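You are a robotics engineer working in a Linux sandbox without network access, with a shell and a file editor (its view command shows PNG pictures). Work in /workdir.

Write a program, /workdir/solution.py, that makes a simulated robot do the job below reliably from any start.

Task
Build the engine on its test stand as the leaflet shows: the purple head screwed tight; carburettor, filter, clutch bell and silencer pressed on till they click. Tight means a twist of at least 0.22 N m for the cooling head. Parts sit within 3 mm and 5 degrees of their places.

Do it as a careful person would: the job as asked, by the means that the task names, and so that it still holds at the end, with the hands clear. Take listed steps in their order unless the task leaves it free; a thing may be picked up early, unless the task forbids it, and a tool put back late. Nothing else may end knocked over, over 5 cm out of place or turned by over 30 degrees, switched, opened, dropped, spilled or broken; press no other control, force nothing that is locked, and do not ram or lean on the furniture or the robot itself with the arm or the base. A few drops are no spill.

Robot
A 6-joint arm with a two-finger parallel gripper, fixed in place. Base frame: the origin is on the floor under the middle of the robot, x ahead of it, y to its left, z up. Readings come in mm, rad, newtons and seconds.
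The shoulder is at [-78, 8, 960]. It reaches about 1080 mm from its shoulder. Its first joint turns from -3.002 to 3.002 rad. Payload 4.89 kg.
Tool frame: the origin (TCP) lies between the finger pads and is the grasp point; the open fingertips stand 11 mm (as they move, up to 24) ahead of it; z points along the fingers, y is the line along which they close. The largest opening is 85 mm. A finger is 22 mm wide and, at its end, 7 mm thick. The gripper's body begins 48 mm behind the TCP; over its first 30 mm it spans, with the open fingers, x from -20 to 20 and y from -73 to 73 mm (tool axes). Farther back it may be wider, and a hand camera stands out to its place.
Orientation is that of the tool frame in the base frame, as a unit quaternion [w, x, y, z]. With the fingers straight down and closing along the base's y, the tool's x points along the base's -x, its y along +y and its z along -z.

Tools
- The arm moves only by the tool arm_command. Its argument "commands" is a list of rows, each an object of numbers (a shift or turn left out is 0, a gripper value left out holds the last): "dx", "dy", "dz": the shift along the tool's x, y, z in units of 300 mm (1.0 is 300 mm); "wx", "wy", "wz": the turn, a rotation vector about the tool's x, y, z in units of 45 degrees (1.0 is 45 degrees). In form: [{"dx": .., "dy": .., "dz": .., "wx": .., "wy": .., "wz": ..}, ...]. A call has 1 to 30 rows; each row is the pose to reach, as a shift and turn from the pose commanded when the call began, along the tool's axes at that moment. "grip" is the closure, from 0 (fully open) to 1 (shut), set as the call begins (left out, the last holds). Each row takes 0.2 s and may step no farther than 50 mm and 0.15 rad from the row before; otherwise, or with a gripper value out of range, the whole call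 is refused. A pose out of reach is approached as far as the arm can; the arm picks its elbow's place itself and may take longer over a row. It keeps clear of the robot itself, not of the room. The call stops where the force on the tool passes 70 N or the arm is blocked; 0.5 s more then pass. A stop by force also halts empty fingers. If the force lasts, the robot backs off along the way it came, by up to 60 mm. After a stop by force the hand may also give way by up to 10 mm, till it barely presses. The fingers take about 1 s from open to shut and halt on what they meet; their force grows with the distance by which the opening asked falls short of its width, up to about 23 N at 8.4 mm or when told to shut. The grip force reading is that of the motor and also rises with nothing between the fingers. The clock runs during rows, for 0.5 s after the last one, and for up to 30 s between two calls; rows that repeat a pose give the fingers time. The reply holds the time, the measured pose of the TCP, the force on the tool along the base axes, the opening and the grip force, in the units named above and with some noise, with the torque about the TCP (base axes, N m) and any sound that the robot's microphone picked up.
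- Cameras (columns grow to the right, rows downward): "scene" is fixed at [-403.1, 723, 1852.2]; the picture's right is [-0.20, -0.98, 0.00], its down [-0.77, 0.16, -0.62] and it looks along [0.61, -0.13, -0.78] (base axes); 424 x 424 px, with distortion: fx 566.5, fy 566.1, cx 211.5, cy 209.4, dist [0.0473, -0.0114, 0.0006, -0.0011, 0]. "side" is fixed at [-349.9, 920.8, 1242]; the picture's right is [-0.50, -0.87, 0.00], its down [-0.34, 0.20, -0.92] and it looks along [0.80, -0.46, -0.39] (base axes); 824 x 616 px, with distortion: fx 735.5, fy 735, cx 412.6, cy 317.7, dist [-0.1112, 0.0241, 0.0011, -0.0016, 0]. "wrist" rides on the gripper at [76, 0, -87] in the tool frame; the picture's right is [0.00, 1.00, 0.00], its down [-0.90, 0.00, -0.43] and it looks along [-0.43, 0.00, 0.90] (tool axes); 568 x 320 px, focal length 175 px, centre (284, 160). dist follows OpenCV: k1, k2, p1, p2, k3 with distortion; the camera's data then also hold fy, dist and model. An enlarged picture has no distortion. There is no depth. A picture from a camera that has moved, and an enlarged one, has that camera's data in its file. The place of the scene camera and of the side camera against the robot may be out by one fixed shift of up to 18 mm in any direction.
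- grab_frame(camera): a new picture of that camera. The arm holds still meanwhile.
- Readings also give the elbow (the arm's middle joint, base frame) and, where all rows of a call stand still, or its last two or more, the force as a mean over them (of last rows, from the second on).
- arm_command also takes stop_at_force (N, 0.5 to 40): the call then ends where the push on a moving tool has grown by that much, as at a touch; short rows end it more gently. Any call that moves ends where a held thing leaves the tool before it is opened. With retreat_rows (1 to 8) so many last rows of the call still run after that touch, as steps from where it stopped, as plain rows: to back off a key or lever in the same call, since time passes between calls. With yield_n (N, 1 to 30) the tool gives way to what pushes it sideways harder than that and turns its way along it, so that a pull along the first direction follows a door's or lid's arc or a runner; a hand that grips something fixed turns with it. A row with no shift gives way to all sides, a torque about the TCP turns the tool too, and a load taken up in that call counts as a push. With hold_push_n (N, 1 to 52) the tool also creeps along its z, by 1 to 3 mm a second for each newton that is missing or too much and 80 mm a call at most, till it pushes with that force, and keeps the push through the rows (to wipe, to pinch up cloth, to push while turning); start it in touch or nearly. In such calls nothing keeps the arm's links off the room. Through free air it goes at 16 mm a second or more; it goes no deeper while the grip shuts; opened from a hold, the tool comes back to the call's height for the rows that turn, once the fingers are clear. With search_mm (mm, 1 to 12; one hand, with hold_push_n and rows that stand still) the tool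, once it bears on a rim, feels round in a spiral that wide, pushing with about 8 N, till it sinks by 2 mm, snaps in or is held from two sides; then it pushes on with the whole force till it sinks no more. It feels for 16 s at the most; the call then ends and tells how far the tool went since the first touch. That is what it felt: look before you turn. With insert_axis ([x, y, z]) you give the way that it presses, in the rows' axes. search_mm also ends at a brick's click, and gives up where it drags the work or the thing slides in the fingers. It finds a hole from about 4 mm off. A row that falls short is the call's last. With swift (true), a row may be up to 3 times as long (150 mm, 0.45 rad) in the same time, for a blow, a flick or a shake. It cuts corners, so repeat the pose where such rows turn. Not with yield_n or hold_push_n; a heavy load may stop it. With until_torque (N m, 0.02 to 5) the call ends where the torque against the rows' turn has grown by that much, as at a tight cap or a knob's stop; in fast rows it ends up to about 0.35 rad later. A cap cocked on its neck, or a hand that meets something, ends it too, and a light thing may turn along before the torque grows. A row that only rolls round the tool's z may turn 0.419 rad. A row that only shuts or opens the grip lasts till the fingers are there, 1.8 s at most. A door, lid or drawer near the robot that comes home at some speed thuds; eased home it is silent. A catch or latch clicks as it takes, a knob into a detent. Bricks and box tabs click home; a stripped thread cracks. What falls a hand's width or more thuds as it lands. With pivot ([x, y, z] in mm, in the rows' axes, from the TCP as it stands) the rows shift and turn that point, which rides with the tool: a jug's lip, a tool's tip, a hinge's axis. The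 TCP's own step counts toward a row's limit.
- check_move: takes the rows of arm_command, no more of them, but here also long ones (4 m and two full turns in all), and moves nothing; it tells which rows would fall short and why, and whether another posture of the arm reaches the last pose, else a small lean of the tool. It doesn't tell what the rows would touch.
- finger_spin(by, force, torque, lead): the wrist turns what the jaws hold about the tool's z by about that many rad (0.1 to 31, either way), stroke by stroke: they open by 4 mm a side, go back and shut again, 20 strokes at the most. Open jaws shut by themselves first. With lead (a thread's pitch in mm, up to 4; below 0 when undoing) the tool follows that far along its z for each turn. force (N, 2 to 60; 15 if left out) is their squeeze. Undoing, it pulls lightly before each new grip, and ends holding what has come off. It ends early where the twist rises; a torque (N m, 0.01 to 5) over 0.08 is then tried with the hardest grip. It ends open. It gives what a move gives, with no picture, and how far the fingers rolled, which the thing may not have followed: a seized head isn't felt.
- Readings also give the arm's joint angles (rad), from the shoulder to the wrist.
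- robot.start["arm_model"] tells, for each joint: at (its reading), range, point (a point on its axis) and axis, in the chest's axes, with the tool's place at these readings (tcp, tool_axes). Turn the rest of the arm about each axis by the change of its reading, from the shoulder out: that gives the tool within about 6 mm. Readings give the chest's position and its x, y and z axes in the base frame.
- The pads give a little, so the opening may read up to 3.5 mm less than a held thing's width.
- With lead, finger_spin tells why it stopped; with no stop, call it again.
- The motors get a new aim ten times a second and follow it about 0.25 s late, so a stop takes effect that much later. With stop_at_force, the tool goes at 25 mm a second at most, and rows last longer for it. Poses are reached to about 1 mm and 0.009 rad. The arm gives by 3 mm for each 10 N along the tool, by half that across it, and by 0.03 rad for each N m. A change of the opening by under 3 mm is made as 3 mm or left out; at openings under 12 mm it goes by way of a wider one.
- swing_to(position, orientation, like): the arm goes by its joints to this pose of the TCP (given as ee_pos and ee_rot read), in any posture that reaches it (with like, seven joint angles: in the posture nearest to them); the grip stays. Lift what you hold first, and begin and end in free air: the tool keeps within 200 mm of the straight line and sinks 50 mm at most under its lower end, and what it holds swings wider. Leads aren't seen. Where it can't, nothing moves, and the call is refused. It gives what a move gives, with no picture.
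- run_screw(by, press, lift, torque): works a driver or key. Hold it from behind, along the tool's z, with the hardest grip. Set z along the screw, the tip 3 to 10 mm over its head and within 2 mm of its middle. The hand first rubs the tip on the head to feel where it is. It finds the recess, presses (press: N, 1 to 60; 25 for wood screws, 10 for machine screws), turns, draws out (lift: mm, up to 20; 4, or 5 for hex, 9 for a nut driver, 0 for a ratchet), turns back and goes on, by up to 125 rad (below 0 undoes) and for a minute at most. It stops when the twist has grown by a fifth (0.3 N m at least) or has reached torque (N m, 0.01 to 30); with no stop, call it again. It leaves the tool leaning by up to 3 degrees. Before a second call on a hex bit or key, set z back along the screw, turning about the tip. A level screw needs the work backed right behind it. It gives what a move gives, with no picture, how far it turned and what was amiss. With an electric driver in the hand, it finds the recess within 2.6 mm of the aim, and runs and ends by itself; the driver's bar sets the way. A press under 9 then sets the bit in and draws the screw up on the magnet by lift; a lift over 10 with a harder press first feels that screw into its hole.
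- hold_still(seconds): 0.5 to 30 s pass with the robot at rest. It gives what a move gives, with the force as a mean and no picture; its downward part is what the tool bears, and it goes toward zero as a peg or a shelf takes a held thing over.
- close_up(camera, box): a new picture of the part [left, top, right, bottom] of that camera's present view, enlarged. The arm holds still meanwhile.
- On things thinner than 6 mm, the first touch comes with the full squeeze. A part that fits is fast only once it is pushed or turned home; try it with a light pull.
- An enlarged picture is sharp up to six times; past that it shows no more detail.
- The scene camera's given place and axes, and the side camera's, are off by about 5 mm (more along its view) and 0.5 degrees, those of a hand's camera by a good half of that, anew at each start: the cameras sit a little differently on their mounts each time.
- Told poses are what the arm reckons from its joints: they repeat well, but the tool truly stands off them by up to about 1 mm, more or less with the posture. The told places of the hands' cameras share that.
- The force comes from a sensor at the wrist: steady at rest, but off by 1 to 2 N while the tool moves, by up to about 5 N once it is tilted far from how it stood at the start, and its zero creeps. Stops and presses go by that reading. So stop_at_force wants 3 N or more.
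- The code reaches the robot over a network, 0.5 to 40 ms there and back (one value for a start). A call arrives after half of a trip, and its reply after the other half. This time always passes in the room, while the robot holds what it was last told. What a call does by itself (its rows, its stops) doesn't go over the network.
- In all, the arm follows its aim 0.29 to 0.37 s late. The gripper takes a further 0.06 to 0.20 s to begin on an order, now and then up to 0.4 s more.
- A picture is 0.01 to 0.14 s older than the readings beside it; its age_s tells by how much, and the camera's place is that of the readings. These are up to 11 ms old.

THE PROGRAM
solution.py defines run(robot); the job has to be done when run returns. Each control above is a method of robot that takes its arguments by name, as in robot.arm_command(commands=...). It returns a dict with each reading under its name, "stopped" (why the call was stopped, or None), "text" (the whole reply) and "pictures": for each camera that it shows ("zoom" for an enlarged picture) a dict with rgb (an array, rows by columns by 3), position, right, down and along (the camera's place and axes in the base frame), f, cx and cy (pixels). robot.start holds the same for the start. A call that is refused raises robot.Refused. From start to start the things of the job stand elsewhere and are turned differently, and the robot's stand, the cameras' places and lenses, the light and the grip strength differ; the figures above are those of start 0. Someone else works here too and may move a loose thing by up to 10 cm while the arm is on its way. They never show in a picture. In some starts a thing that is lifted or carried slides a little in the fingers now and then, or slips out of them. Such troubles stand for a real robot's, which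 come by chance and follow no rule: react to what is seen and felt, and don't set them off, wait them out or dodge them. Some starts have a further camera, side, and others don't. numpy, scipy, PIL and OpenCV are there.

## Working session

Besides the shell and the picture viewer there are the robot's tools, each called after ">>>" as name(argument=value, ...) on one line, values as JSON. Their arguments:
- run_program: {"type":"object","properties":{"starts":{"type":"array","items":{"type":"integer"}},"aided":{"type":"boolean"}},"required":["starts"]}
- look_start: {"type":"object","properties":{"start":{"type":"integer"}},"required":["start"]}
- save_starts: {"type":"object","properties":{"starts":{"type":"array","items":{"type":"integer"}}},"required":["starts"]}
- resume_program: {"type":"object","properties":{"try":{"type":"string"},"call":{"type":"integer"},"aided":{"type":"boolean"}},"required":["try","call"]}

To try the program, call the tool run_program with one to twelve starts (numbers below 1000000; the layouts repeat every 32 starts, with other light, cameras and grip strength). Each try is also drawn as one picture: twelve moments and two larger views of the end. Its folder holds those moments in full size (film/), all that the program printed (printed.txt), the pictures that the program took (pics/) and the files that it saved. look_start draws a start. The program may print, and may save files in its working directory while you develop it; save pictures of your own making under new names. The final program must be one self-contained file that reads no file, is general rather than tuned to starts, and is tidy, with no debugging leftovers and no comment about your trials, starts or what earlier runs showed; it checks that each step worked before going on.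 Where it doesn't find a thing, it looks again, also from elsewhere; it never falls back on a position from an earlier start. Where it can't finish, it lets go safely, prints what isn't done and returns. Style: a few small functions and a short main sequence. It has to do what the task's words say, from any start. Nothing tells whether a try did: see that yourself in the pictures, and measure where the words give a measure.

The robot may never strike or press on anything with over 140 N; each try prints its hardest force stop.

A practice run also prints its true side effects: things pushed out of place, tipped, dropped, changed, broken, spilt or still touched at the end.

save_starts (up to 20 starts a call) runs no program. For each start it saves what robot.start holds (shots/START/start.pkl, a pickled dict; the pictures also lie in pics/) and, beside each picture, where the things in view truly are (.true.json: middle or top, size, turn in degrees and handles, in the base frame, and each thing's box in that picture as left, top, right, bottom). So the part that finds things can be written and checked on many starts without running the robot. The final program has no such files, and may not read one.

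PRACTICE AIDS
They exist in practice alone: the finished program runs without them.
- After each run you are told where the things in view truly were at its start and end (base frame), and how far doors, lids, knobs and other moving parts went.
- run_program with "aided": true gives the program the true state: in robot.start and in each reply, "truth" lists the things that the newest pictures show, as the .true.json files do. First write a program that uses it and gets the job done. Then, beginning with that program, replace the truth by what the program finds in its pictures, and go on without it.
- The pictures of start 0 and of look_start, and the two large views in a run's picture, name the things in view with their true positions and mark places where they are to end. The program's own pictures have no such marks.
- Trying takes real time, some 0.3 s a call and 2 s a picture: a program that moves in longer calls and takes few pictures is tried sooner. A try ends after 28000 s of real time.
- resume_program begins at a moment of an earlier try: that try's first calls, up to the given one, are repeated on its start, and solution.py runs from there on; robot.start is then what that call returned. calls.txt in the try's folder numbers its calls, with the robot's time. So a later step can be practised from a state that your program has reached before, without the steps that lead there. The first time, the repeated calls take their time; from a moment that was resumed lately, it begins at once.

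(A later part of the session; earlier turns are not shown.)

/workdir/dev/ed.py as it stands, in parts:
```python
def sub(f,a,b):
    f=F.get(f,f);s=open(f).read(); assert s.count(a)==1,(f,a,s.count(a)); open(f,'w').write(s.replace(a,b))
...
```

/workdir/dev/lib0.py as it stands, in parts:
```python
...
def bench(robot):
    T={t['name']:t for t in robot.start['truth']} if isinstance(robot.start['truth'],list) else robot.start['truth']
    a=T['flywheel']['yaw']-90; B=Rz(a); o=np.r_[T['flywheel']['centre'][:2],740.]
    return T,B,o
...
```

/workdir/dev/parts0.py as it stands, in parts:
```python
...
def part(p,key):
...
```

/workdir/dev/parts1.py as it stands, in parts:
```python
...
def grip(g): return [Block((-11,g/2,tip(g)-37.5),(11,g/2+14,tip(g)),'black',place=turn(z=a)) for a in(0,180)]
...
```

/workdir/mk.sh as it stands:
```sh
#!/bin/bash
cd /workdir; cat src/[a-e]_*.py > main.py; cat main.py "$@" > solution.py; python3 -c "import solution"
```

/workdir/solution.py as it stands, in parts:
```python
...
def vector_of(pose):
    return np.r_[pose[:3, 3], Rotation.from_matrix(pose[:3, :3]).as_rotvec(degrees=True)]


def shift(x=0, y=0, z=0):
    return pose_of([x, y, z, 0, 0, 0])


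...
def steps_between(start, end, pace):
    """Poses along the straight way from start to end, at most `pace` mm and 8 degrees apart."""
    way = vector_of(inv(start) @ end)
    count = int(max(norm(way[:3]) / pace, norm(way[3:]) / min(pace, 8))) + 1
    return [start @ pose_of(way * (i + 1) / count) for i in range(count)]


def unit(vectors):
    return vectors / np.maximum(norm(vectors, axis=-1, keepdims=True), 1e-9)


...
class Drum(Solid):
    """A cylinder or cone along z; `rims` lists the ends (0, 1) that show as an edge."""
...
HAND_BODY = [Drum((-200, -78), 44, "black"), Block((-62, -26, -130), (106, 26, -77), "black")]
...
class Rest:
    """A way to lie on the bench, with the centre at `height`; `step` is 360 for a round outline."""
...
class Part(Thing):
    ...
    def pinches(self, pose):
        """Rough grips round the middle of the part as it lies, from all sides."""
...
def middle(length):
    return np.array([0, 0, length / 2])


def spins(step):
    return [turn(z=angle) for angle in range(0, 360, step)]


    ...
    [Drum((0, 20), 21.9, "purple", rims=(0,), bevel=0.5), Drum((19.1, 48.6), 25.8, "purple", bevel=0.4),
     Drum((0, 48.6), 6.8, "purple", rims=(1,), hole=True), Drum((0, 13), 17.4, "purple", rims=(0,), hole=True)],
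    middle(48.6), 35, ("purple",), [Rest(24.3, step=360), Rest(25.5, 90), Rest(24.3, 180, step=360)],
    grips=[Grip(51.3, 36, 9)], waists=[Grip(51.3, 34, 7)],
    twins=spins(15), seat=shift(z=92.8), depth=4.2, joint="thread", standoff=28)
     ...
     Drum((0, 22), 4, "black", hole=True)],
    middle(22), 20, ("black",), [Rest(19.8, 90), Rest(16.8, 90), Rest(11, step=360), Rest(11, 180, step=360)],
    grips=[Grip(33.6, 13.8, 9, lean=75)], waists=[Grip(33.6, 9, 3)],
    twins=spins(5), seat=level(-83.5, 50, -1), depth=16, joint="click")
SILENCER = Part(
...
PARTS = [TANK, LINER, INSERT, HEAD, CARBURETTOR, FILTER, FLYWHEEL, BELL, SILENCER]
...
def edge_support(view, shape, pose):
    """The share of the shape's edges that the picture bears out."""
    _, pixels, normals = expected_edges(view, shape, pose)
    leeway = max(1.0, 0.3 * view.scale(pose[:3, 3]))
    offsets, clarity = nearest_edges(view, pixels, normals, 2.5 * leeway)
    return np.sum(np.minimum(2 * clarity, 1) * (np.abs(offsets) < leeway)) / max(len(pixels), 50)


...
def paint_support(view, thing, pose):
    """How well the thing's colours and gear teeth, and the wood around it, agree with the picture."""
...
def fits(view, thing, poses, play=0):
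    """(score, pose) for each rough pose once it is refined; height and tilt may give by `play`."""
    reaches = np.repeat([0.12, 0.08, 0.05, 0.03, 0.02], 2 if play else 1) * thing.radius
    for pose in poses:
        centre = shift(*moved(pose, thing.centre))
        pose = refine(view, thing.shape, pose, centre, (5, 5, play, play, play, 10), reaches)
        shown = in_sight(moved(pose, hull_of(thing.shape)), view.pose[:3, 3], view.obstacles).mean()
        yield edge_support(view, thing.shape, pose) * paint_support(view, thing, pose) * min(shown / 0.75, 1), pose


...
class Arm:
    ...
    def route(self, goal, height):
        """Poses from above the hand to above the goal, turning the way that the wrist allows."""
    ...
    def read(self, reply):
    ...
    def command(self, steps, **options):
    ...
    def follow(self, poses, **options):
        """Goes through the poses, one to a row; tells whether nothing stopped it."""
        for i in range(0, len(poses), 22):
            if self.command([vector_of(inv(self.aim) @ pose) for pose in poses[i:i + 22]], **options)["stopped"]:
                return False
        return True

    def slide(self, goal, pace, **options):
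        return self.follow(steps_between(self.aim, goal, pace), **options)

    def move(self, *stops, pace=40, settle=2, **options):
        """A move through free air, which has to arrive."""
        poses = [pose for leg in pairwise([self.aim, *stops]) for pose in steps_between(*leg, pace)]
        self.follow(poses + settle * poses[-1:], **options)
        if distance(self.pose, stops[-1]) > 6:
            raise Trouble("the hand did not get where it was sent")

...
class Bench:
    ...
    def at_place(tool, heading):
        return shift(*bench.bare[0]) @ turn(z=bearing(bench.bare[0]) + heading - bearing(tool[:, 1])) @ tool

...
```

```bash
cd /workdir && cat src/e_job.py
```

```text
# ---------------------------------------------------------------- finding things

class Bench:
    """What is known of the work: the stand's pose, and those of loose and fitted parts."""

    def __init__(self):
        self.stand, self.loose, self.fitted = None, {}, []
        self.upset = set()      # parts that may have fallen over
        self.bare = []          # points with nothing but wood around them
        self.tried = []         # poses in which the tool has gone for the present part

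    @property
    def height(self):
        return self.stand[2, 3]

    def point(self, x, y, z):
        return moved(self.stand, np.array([x, y, z]))

    def bodies(self, but=None):
        return [(STAND.shape, self.stand),
                *((part.shape, self.stand @ part.seat) for part in self.fitted if part is not but),
                *((part.shape, pose) for part, pose in self.loose.items() if part is not but)]

    def within(self, point):
        """Whether the point lies on the part of the bench that the arm can work on."""
        x, y, _ = moved(inv(self.stand), point)
        return -330 < x < 220 and WALL < y < 360

    def room(self, shape, poses, but=None):
        """About how many mm, up to 12, the shape keeps clear of the wall, the bench and all on it."""
        points = np.vstack([moved(pose, hull_of(shape)) for pose in poses])
        near = [(solid, moved(inv(at), points)) for body, at in self.bodies(but)
                for solid in body if not solid.hole]
        _, y, z = moved(inv(self.stand), points).min(0)
        for margin in (12, 8, 4, 1) if y > WALL and z > 1 else ():
            if not any(solid.contains(local, -margin).any() for solid, local in near):
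                return margin
        return 0

    def admits(self, part, pose):
        """Whether the part could lie there without passing through other things."""
        points = moved(pose, (hull_of(part.shape) + part.centre) / 2)
        return points[:, 2].min() > self.height and all(
            filled(body, moved(inv(at), points), 2).max() < 0 for body, at in self.bodies(part))

    def detect(self, view, part, point, thorough=True):
        """The likeliest (score, pose) of the part near the point."""
        def best(poses, play=0):
            found = [fit for fit in fits(view, part, poses, play) if self.admits(part, fit[1])]
            return max(found, key=first, default=(0, shift(*point - part.centre)))

        if part not in self.upset:
            return best(rough_poses(view, part, part.rests[:1], point, self.height))
        seats = [self.stand @ part.seat @ shift(z=z) for z in (0, part.depth)]
        score, pose = best(rough_poses(view, part, part.rests, point, self.height)
                           + [seat for seat in seats if norm(moved(seat, part.centre) - point) < 30])
        if thorough and 0.1 < score < 0.6:
            odd_score, odd = best([pose, *rough_poses(view, part, part.odd_rests, point, point[2])], play=15)
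            ends = part.centre + [[0, 0, -25], [0, 0, 25]]
            if 0.88 * odd_score > score:
                return 0.88 * odd_score, odd if norm(moved(odd - pose, ends), axis=1).max() > 4.5 else pose
        return score, pose


def find_stand(arm):
    """The stand's rough pose, sought from above the place that the scene camera is aimed at."""
    scene = View(arm.robot.start["pictures"]["scene"])
    centre = scene.on_level(scene.middle, BENCH_GUESS + 10)
    for aside in (0, 150, -80):
        vantage = shift(*centre) @ turn(z=bearing(centre)) @ shift(-40, aside, 320) @ DOWN
        arm.move(arm.within_reach(vantage))
        for point in islice(islands(arm.overview(), centre, 170), 6):
            view = arm.look(point, 160)
            found = fits(view, STAND, rough_poses(view, STAND, STAND.rests, point, BENCH_GUESS))
            score, pose = max(found, key=first, default=(0, None))
            if score > 0.4:
                return pose
    raise Trouble("the test stand was not found")


def calibrate(arm, stand):
    """Finds how the hand's camera truly sits and returns the stand's pose, from six views of it."""
    views = []
    for x, y, way, lean in ((-20, -40, -90, 0), (-20, 10, -60, 35), (-45, -10, 0, 35),
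                            (20, -10, 0, 0), (-20, -40, 60, 35), (-20, 30, 90, 0)):
        arm.move(arm.within_reach(stand @ shift(x, y, 180) @ turn(z=way) @ turn(y=-lean) @ DOWN), settle=3)
        views.append(arm.look(moved(stand, np.array([-15, -10, 35])), 90))

    def seen_from(i):
        camera = views[i].pose
        return lambda u: (camera @ inv(camera @ pose_of(u[:6])) @ stand
                          @ pose_of(u[6:12] + u[12 + 6 * i:18 + 6 * i]))
    sightings = [(view, STAND.shape, seen_from(i)) for i, view in enumerate(views)]
    mount, place, joint_play = (3, 3, 5, 0.3, 0.3, 0.3), (8, 8, 8, 0, 0, 2), (0.4,) * 3 + (0.03,) * 3
    found = adjust(sightings, mount + place + joint_play * len(views), (12, 9, 6, 4, 2.5, 1.5, 1, 0.6, 0.5))
    if np.median([edge_support(view, shape, pose_for(found)) for view, shape, pose_for in sightings]) < 0.55:
        raise Trouble("the views of the test stand do not agree")
    arm.mount = arm.mount @ pose_of(found[:6])
    return stand @ pose_of(found[6:12])


def bare_places(view, bench):
    """Points on the near half of the bench, those with the plainest wood around them first."""
    def clutter(point):
        pixels = view.grid(point, 50)
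        tints = sample(view.tint, pixels)
        return contrast(tints).max() + np.mean(1 - likeness(tints, "wood") * view.shows(pixels))
    return sorted((bench.point(x, y, 0) for x in range(-220, -120, 30) for y in range(-130, 210, 30)),
                  key=clutter)


def candidates(overview, bench, wanted):
    """(point, parts) worth a closer look: all that lies on the wood, then the stand itself."""
    for point in filter(bench.within, islands(overview, bench.point(0, -50, 15), 75)):
        yield point, [part for part in PARTS if part not in bench.fitted]
    if wanted in bench.upset:
        yield moved(bench.stand @ wanted.seat @ shift(z=wanted.depth), wanted.centre), [wanted]
        points = np.array([bench.point(x, y, 21) for x in range(-110, 70, 20) for y in range(-115, 100, 20)])
        points = points[in_sight(points, overview.pose[:3, 3], bench.bodies())]
        shares = [(paint_share(overview, wanted, point), point) for point in points]
        yield from ((point, [wanted]) for share, point in sorted(shares, key=first)[:-11:-1] if share > 0.04)


def survey(arm, bench, wanted):
    """Notes where the loose parts lie, looking from further places until the wanted one is seen."""
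    bench.loose, bench.bare = {}, []
    scores = dict.fromkeys(PARTS, 0.25)
    for x, y, z, way in ((-130, -20, 330, 0), (-70, 150, 280, -40), (-70, -170, 280, 40),
                         (-220, 0, 280, 0), (90, -20, 260, 0)):
        arm.travel(arm.within_reach(bench.stand @ shift(x, y, z) @ turn(z=way) @ DOWN), bench.height + 200)
        arm.open_to(85)
        overview = arm.overview()
        bench.bare = bench.bare or bare_places(overview, bench)
        for point, parts in candidates(overview, bench, wanted):
            missing = scores[wanted] < 0.5
            if parts == [wanted] and not missing:
                break
            if in_sight(point[None], overview.pose[:3, 3], overview.obstacles + bench.bodies()):
                view = arm.look(point, 70, bench.bodies(wanted))
                found = [(*bench.detect(view, part, point, missing), part) for part in parts]
                score, pose, part = max(found, key=first)
                tries = sum(norm(tool[:3, 3] - moved(pose, part.centre)) < 35 for tool in bench.tried)
                if tries > 1:
                    score = min(score, 0.38 - 0.01 * tries)
                if score > scores[part]:
                    scores[part], bench.loose[part] = score, pose
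        if scores[wanted] > 0.38:
            break
    if wanted not in bench.loose:
        raise Lost("it was not found")


def look_again(arm, bench, part):
    """Updates the pose of a loose part; if shadow or glare spoil its colours, its outline will do."""
    before = bench.loose.pop(part)
    centre = moved(before, part.centre)
    view = arm.look(centre, 1.3 * part.radius + 10, bench.bodies())
    score, pose = bench.detect(view, part, centre)
    if score < 0.38:
        _, pose = next(fits(view, part, [before]))
        if edge_support(view, part.shape, pose) < 0.4:
            raise Trouble("it is no longer where it was seen")
    bench.loose[part] = pose


def see_in_hand(arm):
    """The held part's pose in the tool's frame, as the camera sees it."""
    part, before = arm.hold.part, arm.pose @ arm.hold.seen
    view = arm.look(moved(before, part.centre), part.radius + 8)
    pads = arm.pose @ shift(z=fingertip(arm.gap) - arm.hold.grip.past)
    trials = []
    for swing in (0, -10, 10, -22, 22):
        pose = pads @ turn(y=swing) @ inv(pads) @ before
        slide = best_slide(view, part.shape, pose, 10)[0] / view.scale(moved(pose, part.centre))
        for start in [shift(*view.pose[:3, 1] * slide[1]) @ pose] + [pose] * (swing == 0):
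            fit = refine(view, part.shape, start, pads, (2, 0.3, 2, 0.3, 3, 0.5))
            trials.append((edge_support(view, part.shape, fit) - 0.01 * min(distance(fit, before), 8), fit))
    support, pose = max(trials, key=first)
    if support < 0.25:
        raise Trouble("it cannot be made out between the fingers")
    return inv(arm.pose) @ pose


def check_hold(arm):
    """Allows for any slide of the held part since it was last looked at."""
    hold, seen = arm.hold, see_in_hand(arm)
    change = vector_of(inv(hold.seen) @ seen)
    if norm(change[:3]) > 1.2 or norm(change[3:]) > 2.5:
        hold.pose, hold.seen = seen @ inv(hold.seen) @ hold.pose, seen


def sight_stand(arm, bench, held):
    """The stand's pose as seen from the arm's present posture."""
    view = arm.look(bench.point(-10, -15, 30), 80, [*bench.bodies()[1:], held])
    pose = refine(view, STAND.shape, bench.stand, bench.stand, (1, 1, 0.3, 0, 0, 0))
    return pose if edge_support(view, STAND.shape, pose) > 0.6 else bench.stand


def is_seated(arm, bench, part):
    """Whether the camera sees the part at its place."""
    seat = sight_stand(arm, bench, (part.shape, bench.stand @ part.seat)) @ part.seat
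    view = arm.look(moved(seat, part.centre), part.radius + 8, bench.bodies(part))
    pose = refine(view, part.shape, seat, seat, (0.2, 0.2, 3, 0.5, 0.5, 3))
    error = vector_of(inv(seat) @ pose)
    return edge_support(view, part.shape, pose) > 0.45 and norm(error[:3]) < 3.5 and norm(error[3:]) < 5


# ---------------------------------------------------------------- handling parts

def ease_of(arm, bench, part, grip, tool):
    """How well the hand can come down to this pose to take or leave the part; None if it cannot."""
    tilt, roll = angle_between(tool[:3, 2], DOWN[:3, 2]), np.degrees(abs(tool[2, 1]))
    if tilt > 63 or roll > 15.5:
        return None
    spare, twist, forearm = arm.posture(shift(z=45) @ tool)
    if spare < 4 or abs(twist) > 165 or moved(inv(bench.stand), forearm)[1] < WALL + 95:
        return None
    room = bench.room(hand_shape(grip.width + PLAY), [shift(z=z) @ tool for z in (0, 20, 45)], part)
    return room + min(spare, 30) / 15 - tilt / 10 - roll / 4 - abs(twist) / 45 if room else None


def choose_grip(arm, bench, part):
    """The easiest grip that the part can be fitted in, else one to set it down better with."""
    @lru_cache(maxsize=None)
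    def merit(grip):
        if grip in part.grips:
            return -1.5 * part.grips.index(grip)
        return max(ways_down(arm, bench, part, grip, inv(grip.pose)), key=first)[0]

    pose = bench.loose[part]
    fitting = [grip for grip in part.grips if bench.room(HAND_BODY, [bench.stand @ part.seat @ grip.pose], part) > 4]
    for grips, twins in ((fitting, part.twins), (part.other_grips, part.twins), (part.pinches(pose), spins(360))):
        options = []
        for grip, twin in product(grips, twins):
            tool = pose @ twin @ grip.pose
            ease = ease_of(arm, bench, part, grip, tool)
            if ease is not None and (tries := sum(distance(tool, old) < 25 for old in bench.tried)) < 2:
                options.append((ease + merit(grip) - 8 * tries, grip, tool))
        if options:
            return max(options, key=first)[1:]
    del bench.loose[part]
    raise Lost("the hand cannot get at it")


def ways_down(arm, bench, part, grip, held):
    """(merit, pose of the tool) for each way to leave a part held thus at a bare place."""
    def at_place(tool, heading):
        return shift(*bench.bare[0]) @ turn(z=bearing(bench.bare[0]) + heading - bearing(tool[:, 1])) @ tool

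    yield -60, at_place(shift(z=part.radius + fingertip(grip.width)) @ DOWN, 120)
    for (rank, rest), twin, heading in product(enumerate(part.rests), spins(180), (120, 30, 210)):
        tool = at_place(shift(z=rest.height) @ rest.attitude @ twin @ shift(*-part.centre) @ inv(held), heading)
        ease = ease_of(arm, bench, part, grip, tool)
        if ease is not None:
            yield ease - 20 * rank, tool


def reach_for(arm, bench, part):
    """Brings the open hand over the part; returns the grip and the tool's pose for it."""
    if part not in bench.loose:
        survey(arm, bench, part)
    for _ in range(3):
        grip, planned = choose_grip(arm, bench, part)
        bench.tried.append(planned)
        arm.open_to(grip.width + PLAY)
        arm.travel(shift(z=45) @ planned, bench.height + 190, stop_at_force=10)
        look_again(arm, bench, part)
        tool = min((bench.loose[part] @ twin @ grip.pose for twin in part.twins),
                   key=lambda tool: distance(tool, planned))
        if distance(tool, planned) < 12 and ease_of(arm, bench, part, grip, tool) is not None:
            return grip, tool
    raise Trouble("it does not stay in one place")


def pick(arm, bench, part):
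    grip, tool = reach_for(arm, bench, part)
    arm.move(tool, pace=4, settle=1, stop_at_force=6)
    arm.open_to(0)
    del bench.loose[part]
    if arm.gap < 10:
        arm.open_to(grip.width + PLAY)
        raise Trouble("the fingers did not close on it")
    if abs(arm.gap - grip.width) > 1.5:
        grip = replace(grip, width=arm.gap)
    x, _, z = moved(inv(arm.pose), tool[:3, 3])
    held = shift(x, 0, z) @ inv(grip.pose)
    arm.hold = Hold(part, grip, held, held)
    if grip in part.grips:
        seen = see_in_hand(arm)
        arm.hold = Hold(part, grip, held if distance(seen, held) < 3.5 else seen, seen)


def draw_out(arm, tool):
    """Pulls the held part gently to the tool's pose, and lets go of it if it is caught."""
    if not arm.slide(tool, 5, stop_at_force=15):
        let_go(arm)
        raise Trouble("it is caught")


def carry(arm, bench, tool, **descent):
    """Takes the held part across the bench, no higher than it has to go."""
    if arm.hold.part in bench.upset:
        draw_out(arm, shift(z=12) @ arm.aim)
    hand, hold = hand_shape(arm.gap), arm.hold
    for height in bench.height + np.arange(110, 230, 15):
        poses = np.array([pose for leg in pairwise(arm.route(tool, height)) for pose in steps_between(*leg, 12)])
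        if height >= tool[2, 3] and min(bench.room(hand, poses), bench.room(hold.part.shape, poses @ hold.pose)) >= 8:
            break
    arm.travel(tool, height, **descent)
    bench.tried.clear()


def let_go(arm):
    arm.ease()
    grip, arm.hold = arm.hold.grip, None
    arm.open_to(grip.width + PLAY)
    arm.move(arm.within_reach(arm.aim @ shift(z=-45)), pace=20)


def set_down(arm, bench):
    """Stands the held part on a bare place of the bench."""
    hold = arm.hold
    tool = max(ways_down(arm, bench, hold.part, hold.grip, hold.pose), key=first)[1]
    bench.bare.append(bench.bare.pop(0))
    carry(arm, bench, shift(z=hold.part.radius) @ tool, stop_at_force=10)
    arm.slide(shift(z=-hold.part.radius) @ tool, 1.5, stop_at_force=4)
    bench.loose[hold.part] = arm.pose @ hold.pose
    bench.upset.add(hold.part)
    let_go(arm)


def take(arm, bench, part):
    """Gets the part into a fresh grip that it can be fitted in, setting it down as often as need be."""
    for _ in range(5):
        if arm.hold:
            set_down(arm, bench)
        pick(arm, bench, part)
        if arm.hold.grip in part.grips:
            return
    raise Trouble("it cannot be brought into a fit grip")


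# ---------------------------------------------------------------- fitting

def way_left(arm, seat):
    """How far the held part still is from its seat, along its axis."""
    return (inv(seat) @ arm.pose @ arm.hold.pose)[2, 3]


def has_entered(arm, seat):
    x, y, z = (inv(seat) @ arm.pose @ arm.hold.pose)[:3, 3]
    return np.hypot(x, y) < 3 and -3 < z < arm.hold.part.depth + 3


def line_up(arm, goal):
    """Brings the held part to the goal, as nearly as the arm's steps allow."""
    arm.move(goal @ inv(arm.hold.pose), pace=10)
    for _ in range(2):
        error = goal[:3, :2] @ (inv(goal) @ arm.pose @ arm.hold.pose)[:2, 3]
        if norm(error) > 0.5:
            arm.move(shift(*-error) @ arm.aim)


def advance(arm, seat):
    """Goes on toward the seat until something is felt."""
    arm.slide(shift(*-seat[:3, 2] * (way_left(arm, seat) + 3)) @ arm.aim, 2, stop_at_force=5)


def feel_in(arm, part, seat):
    """Puts a round part in or on, feeling for the opening if it bears on the rim."""
    entered = part.depth + 1.3 if part.joint == "thread" else max(part.depth / 2, part.depth - 5)
    if not has_entered(arm, seat):
        line_up(arm, seat @ shift(z=part.depth + part.standoff - 8))
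    advance(arm, seat)
    for search in ({}, {"search_mm": 3}):
        if way_left(arm, seat) > entered:
            arm.push(-seat[:3, 2], 7, 4, **search)
    arm.ease()
    if 5 < way_left(arm, seat) < entered:
        advance(arm, seat)
    return way_left(arm, seat) < min(entered + 1.2, 8)


def set_in_tray(arm, part, seat):
    """Dips a corner of the tank into the tray, slides it against two walls and levels it."""
    corner, tilt = shift(*part.shape[0].low), turn(3.5, -5.5)
    arm.move(seat @ shift(4, 4, part.depth + 2) @ corner @ tilt @ inv(arm.hold.pose @ corner), pace=10)
    for axis, then in ((2, 0.7), (0, 0), (1, 0)):
        arm.slide(shift(*-9 * seat[:3, axis]) @ arm.aim, 0.4, stop_at_force=4)
        arm.aim = shift(*then * seat[:3, axis]) @ arm.aim
    pivot = arm.hold.pose @ corner
    arm.slide(shift(*seat[:3, :3] @ [-0.5, -0.5, 0]) @ arm.aim @ pivot @ inv(pivot @ tilt), 0.7, stop_at_force=20)
    arm.push(-seat[:3, 2], 12, 6)
    return way_left(arm, seat) < 3


def press_home(arm, seat):
    """Presses the held part on; tells whether it clicked."""
    for force in (20, 26, 32):
        arm.push(-seat[:3, 2], force, 8)
        if any("snap" in sound or "click" in sound for sound in arm.sounds):
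            return True
    return False


def screw_tight(arm):
    """Screws the held part down; tells whether it got tight."""
    for _ in range(4):
        reply = arm.read(arm.robot.finger_spin(by=25, force=30, torque=0.35, lead=1.2))
        if "torque asked for" in str(reply["stopped"]):
            return True
    return False


def put_on(arm, bench, part):
    """Brings the held part from where it is offered to its seat; tells whether that worked."""
    check_hold(arm)
    seat = sight_stand(arm, bench, (part.shape, arm.pose @ arm.hold.pose)) @ part.seat
    arm.sounds.clear()
    if not (set_in_tray if part is TANK else feel_in)(arm, part, seat):
        return False
    if part.joint == "click":
        return press_home(arm, seat)
    return part.joint == "loose" or screw_tight(arm)


def fit_once(arm, bench, part):
    take(arm, bench, part)
    offered = bench.stand @ part.seat @ shift(z=part.depth + part.standoff)
    if part is TANK or not has_entered(arm, bench.stand @ part.seat):
        carry(arm, bench, offered @ inv(arm.hold.pose))
    for _ in range(3):
        if put_on(arm, bench, part):
            break
        draw_out(arm, offered @ inv(arm.hold.pose))
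    else:
        raise Trouble("it does not go home")
    let_go(arm)
    if not is_seated(arm, bench, part):
        raise Trouble("it is not seen at its place")


def fit(arm, bench, part):
    """Fits a part, seeking it afresh whenever it has been moved, has slipped or did not go on."""
    patience = 12
    while patience > 0:
        try:
            fit_once(arm, bench, part)
            return bench.fitted.append(part)
        except Trouble as trouble:
            print(f"The {part.name}: {trouble}.")
            bench.upset.add(part)
            patience -= 3 if isinstance(trouble, Lost) else 1
    raise Trouble(f"the {part.name} could not be fitted")


def recheck(arm, bench, part):
    """Looks once more at a part that nothing holds down, and fits it again if it has been knocked."""
    arm.travel(bench.stand @ part.seat @ shift(-20, 0, 150) @ DOWN, bench.height + 200)
    if not is_seated(arm, bench, part):
        bench.fitted.remove(part)
        bench.upset.add(part)
        fit(arm, bench, part)


def withdraw(arm, bench):
    """Sets down whatever the hand still holds and lifts the hand clear."""
    with suppress(Trouble):
        if arm.hold:
            set_down(arm, bench)
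        arm.move(arm.within_reach(shift(z=120) @ arm.aim))


def run(robot):
    arm, bench = Arm(robot), Bench()
    try:
        bench.stand = calibrate(arm, find_stand(arm))
        for part in PARTS:
            fit(arm, bench, part)
        recheck(arm, bench, TANK)
    except (Trouble, robot.Refused) as trouble:
        print(f"Stopped: {trouble}. Not done:", ", ".join(p.name for p in PARTS if p not in bench.fitted))
    withdraw(arm, bench)
```

```bash
cd /workdir && cat dev/hooks.py dev/ed.py && cat dev/dd.py && ls runs | tail -12 && awk 'length > 110 {print FILENAME": "FNR": "length}' src/*.py
```

```text
# ======== dev logging (not part of the program)
import time as _time, pickle as _pickle, traceback as _tb
_LOG=[None]; _ST={'n':0,'t':0,'dump':[]}
def _log(*a):
    if _LOG[0]: print(f"[{_ST['n']}|{_ST['t']:.0f}]",*a,file=_LOG[0],flush=True)
def _f(v,d=1): return '('+' '.join(f'{x:.{d}f}' for x in np.ravel(v))+')'
class _Proxy:
    def __init__(s,r): s._r=r; s.start=r.start; s.Refused=r.Refused
    def __getattr__(s,n):
        f=getattr(s._r,n)
        def g(**k):
            r=f(**k); assert _time.time()-_ST.setdefault('t0',_time.time())<3000,'dev cutoff'; _ST['n']+=1; _ST['t']=r.get('t',_ST['t'])
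            for t in r.get('truth') or []:
                T=_ST.setdefault('truth',{}); o=T.get(t['name']); T[t['name']]=t; h=_ST['arm'].hold
                if o and t['name'] in [p.name for p in PARTS] and norm(np.subtract(o['centre'],t['centre']))>5 and not(h and h.part.name==t['name']) and not _ST.get('quiet'): _log('MOVED',t['name'],_f(o['centre'],0),_f(t['centre'],0))
            if n not in('close_up','grab_frame','check_move'):
                ex='|'.join(l for l in r['text'].split('\n') if not l.startswith(('t:','ee_','ft_','wrist_t','finger_gap','grip_force','joint','elbow','chest','mean')))
                o={a:b for a,b in k.items() if a not in('commands','insert_axis')}
                _log('   .' if not(ex or 'hold_push_n' in o) else '   !',n[:3],len(k.get('commands',[])),o or '',_f(r['ee_pos']),'F',_f(r['ft_force']),'g',r['finger_gap'],r['grip_force'],ex)
            if n=='close_up': _ST['pic']=r['pictures']['zoom']
            return r
        return g
def _wrap(name,post):
    f=globals()[name]
    def g(*a,**k):
        r=f(*a,**k); post(r,*a); return r
    globals()[name]=g
def _keep(kind,arm,**k): _ST['dump'].append(dict(kind=kind,n=_ST['n'],pose=arm.pose,gap=arm.gap,mount=arm.mount,cam={a:b for a,b in _ST['pic'].items() if a!='rgb'},png=cv2.imencode('.png',_ST['pic']['rgb'])[1],**k))
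_wrap('edge_support',lambda r,*a:_ST.setdefault('es',[]).append(r))
def _es(n=1): return f"{max(_ST['es'][-n:]):.2f}"
_bd=Bench.detect
def _de(b,v,th,pt,*a):
    r=_bd(b,v,th,pt,*a); up=th in b.upset
    if r[0]>.2: _log('  detect%d'%(1+up),th.name,f'{r[0]:.2f}',_f(moved(inv(b.stand)@r[1],th.centre)),'ax',_f(r[1][:3,2],2),'yaw %.1f'%bearing(r[1][:,1]),_tr(th.name,np.eye(4),moved(r[1],th.centre)))
    if r[0]>.2 or up or _ST.get('near'): _keep('detect',_ST['arm'],part=th.name,point=pt,res=r,rests=1+up,near=_ST.get('near'),stand=b.stand,fitted=[q.name for q in b.fitted],loose={q.name:w for q,w in b.loose.items()},true=_ST.get('truth',{}).get(th.name))
    return r
Bench.detect=_de
_init=Arm.__init__
def _i(s,r): _init(s,r); _ST['arm']=s
Arm.__init__=_i
_la=look_again
def look_again(*a):
    _ST['near']=True
    try: return _la(*a)
    finally: _ST['near']=False
_wrap('calibrate',lambda r,arm,s:_log('CAL',_f(vector_of(arm.mount),2),_f(vector_of(r)),'rough off',_f(vector_of(inv(r)@s)),_f(_ST['es'][-6:],2)))
_wrap('pick',lambda r,arm,b,p,*a:_log('PICK',p.name,'gap',arm.gap,'post',_f(arm.posture(arm.pose)[:2],0),'fit' if arm.hold.grip in p.grips else 'pinch' if arm.hold.grip.askew else 'other' if arm.hold.grip in p.other_grips else 'odd','spin',arm.hold.grip.spin,'lean',arm.hold.grip.lean,'roll %.0f'%np.degrees(arm.pose[2,1])))
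def _ch(r,arm,*a):
    h=arm.hold; P=shift(z=fingertip(arm.gap)-h.grip.past); _log(' HOLD' if h.seen is not h.pose else ' HOLD0',h.part.name,_f(vector_of(inv(P)@r@inv(h.seen)@P)),_es(6),'gap',arm.gap,_tr(h.part.name,arm.pose,moved(h.pose,h.part.centre))); _keep('hold',arm,part=h.part.name,grip=vars(h.grip),hold=h.pose,seen=h.seen,res=r)
_wrap('see_in_hand',_ch)
_wrap('sight_stand',lambda r,arm,b,*a:_log('  sight',_f(_ST['ref'][:3]),_es()))
for _n in('feel_in','set_in_tray'): _wrap(_n,lambda r,arm,p,seat:_log(' IN',p.name,r,_f(vector_of(inv(seat)@arm.pose@arm.hold.pose))))
_wrap('advance',lambda r,arm,seat:_log('  adv',_f(vector_of(inv(seat)@arm.pose@arm.hold.pose))))
_wrap('refine',lambda r,v,s,p,*a:_ST.__setitem__('ref',vector_of(inv(p)@r)))
def _se(r,arm,b,p): _log(' SEATED',p.name,r,_f(_ST['ref']),_es(),_tr(p.name,b.stand@p.seat,p.centre)); _keep('seated',arm,part=p.name,stand=b.stand,fitted=[q.name for q in b.fitted])
_wrap('is_seated',_se)
_is=is_seated
def is_seated(*a):
    _ST['quiet']=True
    try: return _is(*a)
    finally: _ST['quiet']=False
def _tr(name,frame,ref):
    t=_ST.get('truth',{}).get(name)
    return 'true '+_f(moved(inv(frame),np.array(t['centre']))-ref) if t else ''
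_run=run
def run(robot):
    import builtins
    _LOG[0]=open('log.txt','w'); t=_time.time()
    globals()['print']=lambda *a,**k:builtins.print(*a,**k) if k else (_log('SAY',*a),builtins.print(f"[{_ST['n']}]",*a))
    try: _run(_Proxy(robot))
    except Exception: _log(_tb.format_exc()); print('CRASH',_tb.format_exc()[-300:])
    finally: _log('END real %.0f cpu %.0f'%(_time.time()-t,_time.process_time())); _pickle.dump(_ST['dump'],open('dump.pkl','wb'))
def sub(f,a,b):
    f=F.get(f,f);s=open(f).read(); assert s.count(a)==1,(f,a,s.count(a)); open(f,'w').write(s.replace(a,b))
def cut(f,a,z,b):
    f=F.get(f,f);s=open(f).read(); i=s.index(a); j=s.index(z,i+1) if z else len(s); open(f,'w').write(s[:i]+b+s[j:])
F=dict(a='src/a_geom.py',b='src/b_things.py',c='src/c_vision.py',d='src/d_arm.py',e='src/e_job.py',h='dev/hooks.py')
from dv import *
# run:part:from:to ...
ims=[]
for a in sys.argv[1:]:
    run,part,lo,hi=a.split(':')
    for d in load(run):
        if part in d['part'] and int(lo)<=d['n']<=int(hi) and d['kind']!='seated' and d['part'] in BY:
            p=d['pose']@d['res'] if d['kind']=='hold' else d['res'][1]
            if p is None: p=shift(*d['point'])
            ims.append(label(overlay(view_of(d),BY[d['part']].shape,p,.8,(280,250)),f"{run[4:]} {d['n']} {d['kind'][0]} {d['part'][-5:]} "+(f"{d['res'][0]:.2f}" if d['kind']=='detect' else '')))
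sheet(ims[:20],min(len(ims),5))
016_start45
016_start58
017_start43
017_start45
019_start14
019_start16
019_start17
019_start9
020_start21
020_start22
020_start23
020_start24
src/b_things.py: 193: 112
src/c_vision.py: 230: 115
src/d_arm.py: 81: 113
src/e_job.py: 231: 117
src/e_job.py: 232: 114
src/e_job.py: 252: 112
src/e_job.py: 306: 113
src/e_job.py: 307: 118
src/e_job.py: 392: 114
```

```bash
cd /workdir && cp -r src src_bak3 && cat > /tmp/e1.py <<'EOF'
exec(open('dev/ed.py').read())
sub('b','''     Drum((0, 48.6), 6.8, "purple", rims=(1,), hole=True), Drum((0, 13), 17.4, "purple", rims=(0,), hole=True)],
''','''     Drum((0, 48.6), 6.8, "purple", rims=(1,), hole=True),
     Drum((0, 13), 17.4, "purple", rims=(0,), hole=True)],
''')
sub('b','''    middle(22), 20, ("black",), [Rest(19.8, 90), Rest(16.8, 90), Rest(11, step=360), Rest(11, 180, step=360)],
''','''    middle(22), 20, ("black",),
    [Rest(19.8, 90), Rest(16.8, 90), Rest(11, step=360), Rest(11, 180, step=360), Rest(14.3, 138)],
''')
sub('c','''        yield edge_support(view, thing.shape, pose) * paint_support(view, thing, pose) * min(shown / 0.75, 1), pose
''','''        support = edge_support(view, thing.shape, pose) * paint_support(view, thing, pose)
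        yield support * min(shown / 0.75, 1), pose
''')
sub('d','''            if self.command([vector_of(inv(self.aim) @ pose) for pose in poses[i:i + 22]], **options)["stopped"]:
''','''            steps = [vector_of(inv(self.aim) @ pose) for pose in poses[i:i + 22]]
            if self.command(steps, **options)["stopped"]:
''')
sub('e','''    pose = bench.loose[part]
    fitting = [grip for grip in part.grips if bench.room(HAND_BODY, [bench.stand @ part.seat @ grip.pose], part) > 4]
    for grips, twins in ((fitting, part.twins), (part.other_grips, part.twins), (part.pinches(pose), spins(360))):
''','''    pose, seat = bench.loose[part], bench.stand @ part.seat
    fitting = [grip for grip in part.grips if bench.room(HAND_BODY, [seat @ grip.pose], part) > 4]
    choices = (fitting, part.twins), (part.other_grips, part.twins), (part.pinches(pose), spins(360))
    for grips, twins in choices:
''')
sub('e','''        tool = at_place(shift(z=rest.height) @ rest.attitude @ twin @ shift(*-part.centre) @ inv(held), heading)
''','''        resting = shift(z=rest.height) @ rest.attitude @ twin @ shift(*-part.centre)
        tool = at_place(resting @ inv(held), heading)
''')
sub('e','''        poses = np.array([pose for leg in pairwise(arm.route(tool, height)) for pose in steps_between(*leg, 12)])
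        if height >= tool[2, 3] and min(bench.room(hand, poses), bench.room(hold.part.shape, poses @ hold.pose)) >= 8:
            break
''','''        poses = np.array(steps_along(arm.route(tool, height), 12))
        room = min(bench.room(hand, poses), bench.room(hold.part.shape, poses @ hold.pose))
        if height >= tool[2, 3] and room >= 8:
            break
''')
sub('a','''def unit(vectors):''','''def steps_along(stops, pace):
    return [pose for start, end in pairwise(stops) for pose in steps_between(start, end, pace)]


def unit(vectors):''')
sub('d','''[pose for leg in pairwise([self.aim, *stops]) for pose in steps_between(*leg, pace)]''','steps_along([self.aim, *stops], pace)')
sub('e','''    with suppress(Trouble):''','''    with suppress(Trouble, arm.robot.Refused):''')
sub('e','''        print(f"Stopped: {trouble}. Not done:", ", ".join(p.name for p in PARTS if p not in bench.fitted))
''','''        missing = ", ".join(part.name for part in PARTS if part not in bench.fitted)
        print(f"Stopped: {trouble}. Not done: {missing or 'the last look at the tank'}.")
''')
EOF
python3 /tmp/e1.py && ./mk.sh && awk 'length > 110 {print FILENAME": "FNR": "length}' solution.py; python3 -m pyflakes solution.py 2>&1 | head; grep -n "open(\|pickle\|truth" solution.py | head; md5sum solution.py; cp solution.py solution_cand1.py
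```

```text
solution.py: 1186: 114
python3.13: No module named pyflakes
501c9261b3817c0a2232a9e4f5d42a40  solution.py
```

```bash
cd /workdir && cat > /tmp/e2.py <<'EOF'
exec(open('dev/ed.py').read())
sub('e','''    pivot = arm.hold.pose @ corner
    arm.slide(shift(*seat[:3, :3] @ [-0.5, -0.5, 0]) @ arm.aim @ pivot @ inv(pivot @ tilt), 0.7, stop_at_force=20)
''','''    pivot, snug = arm.hold.pose @ corner, shift(*seat[:3, :3] @ [-0.5, -0.5, 0])
    arm.slide(snug @ arm.aim @ pivot @ inv(pivot @ tilt), 0.7, stop_at_force=20)
''')
EOF
python3 /tmp/e2.py && ./mk.sh && awk 'length > 110 {print FILENAME": "FNR": "length}' solution.py; md5sum solution.py; cp solution.py solution_cand1.py
python3 - <<'EOF'
import ast,re,collections
s=open('/workdir/solution.py').read()
t=ast.parse(s)
names=[n.name for n in ast.walk(t) if isinstance(n,(ast.FunctionDef,ast.ClassDef))]
names+=[a.asname or a.name for n in ast.walk(t) if isinstance(n,(ast.Import,ast.ImportFrom)) for a in n.names]
names+=[x.id for n in t.body if isinstance(n,ast.Assign) for x in n.targets]
for n in names:
    if len(re.findall(r'\b'+n+r'\b',s))<2: print('unused',n)
EOF
```

```text
2d281e07ee165fd5d2fc7b6c1d6aa339  solution.py
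unused wrapped
unused run
```

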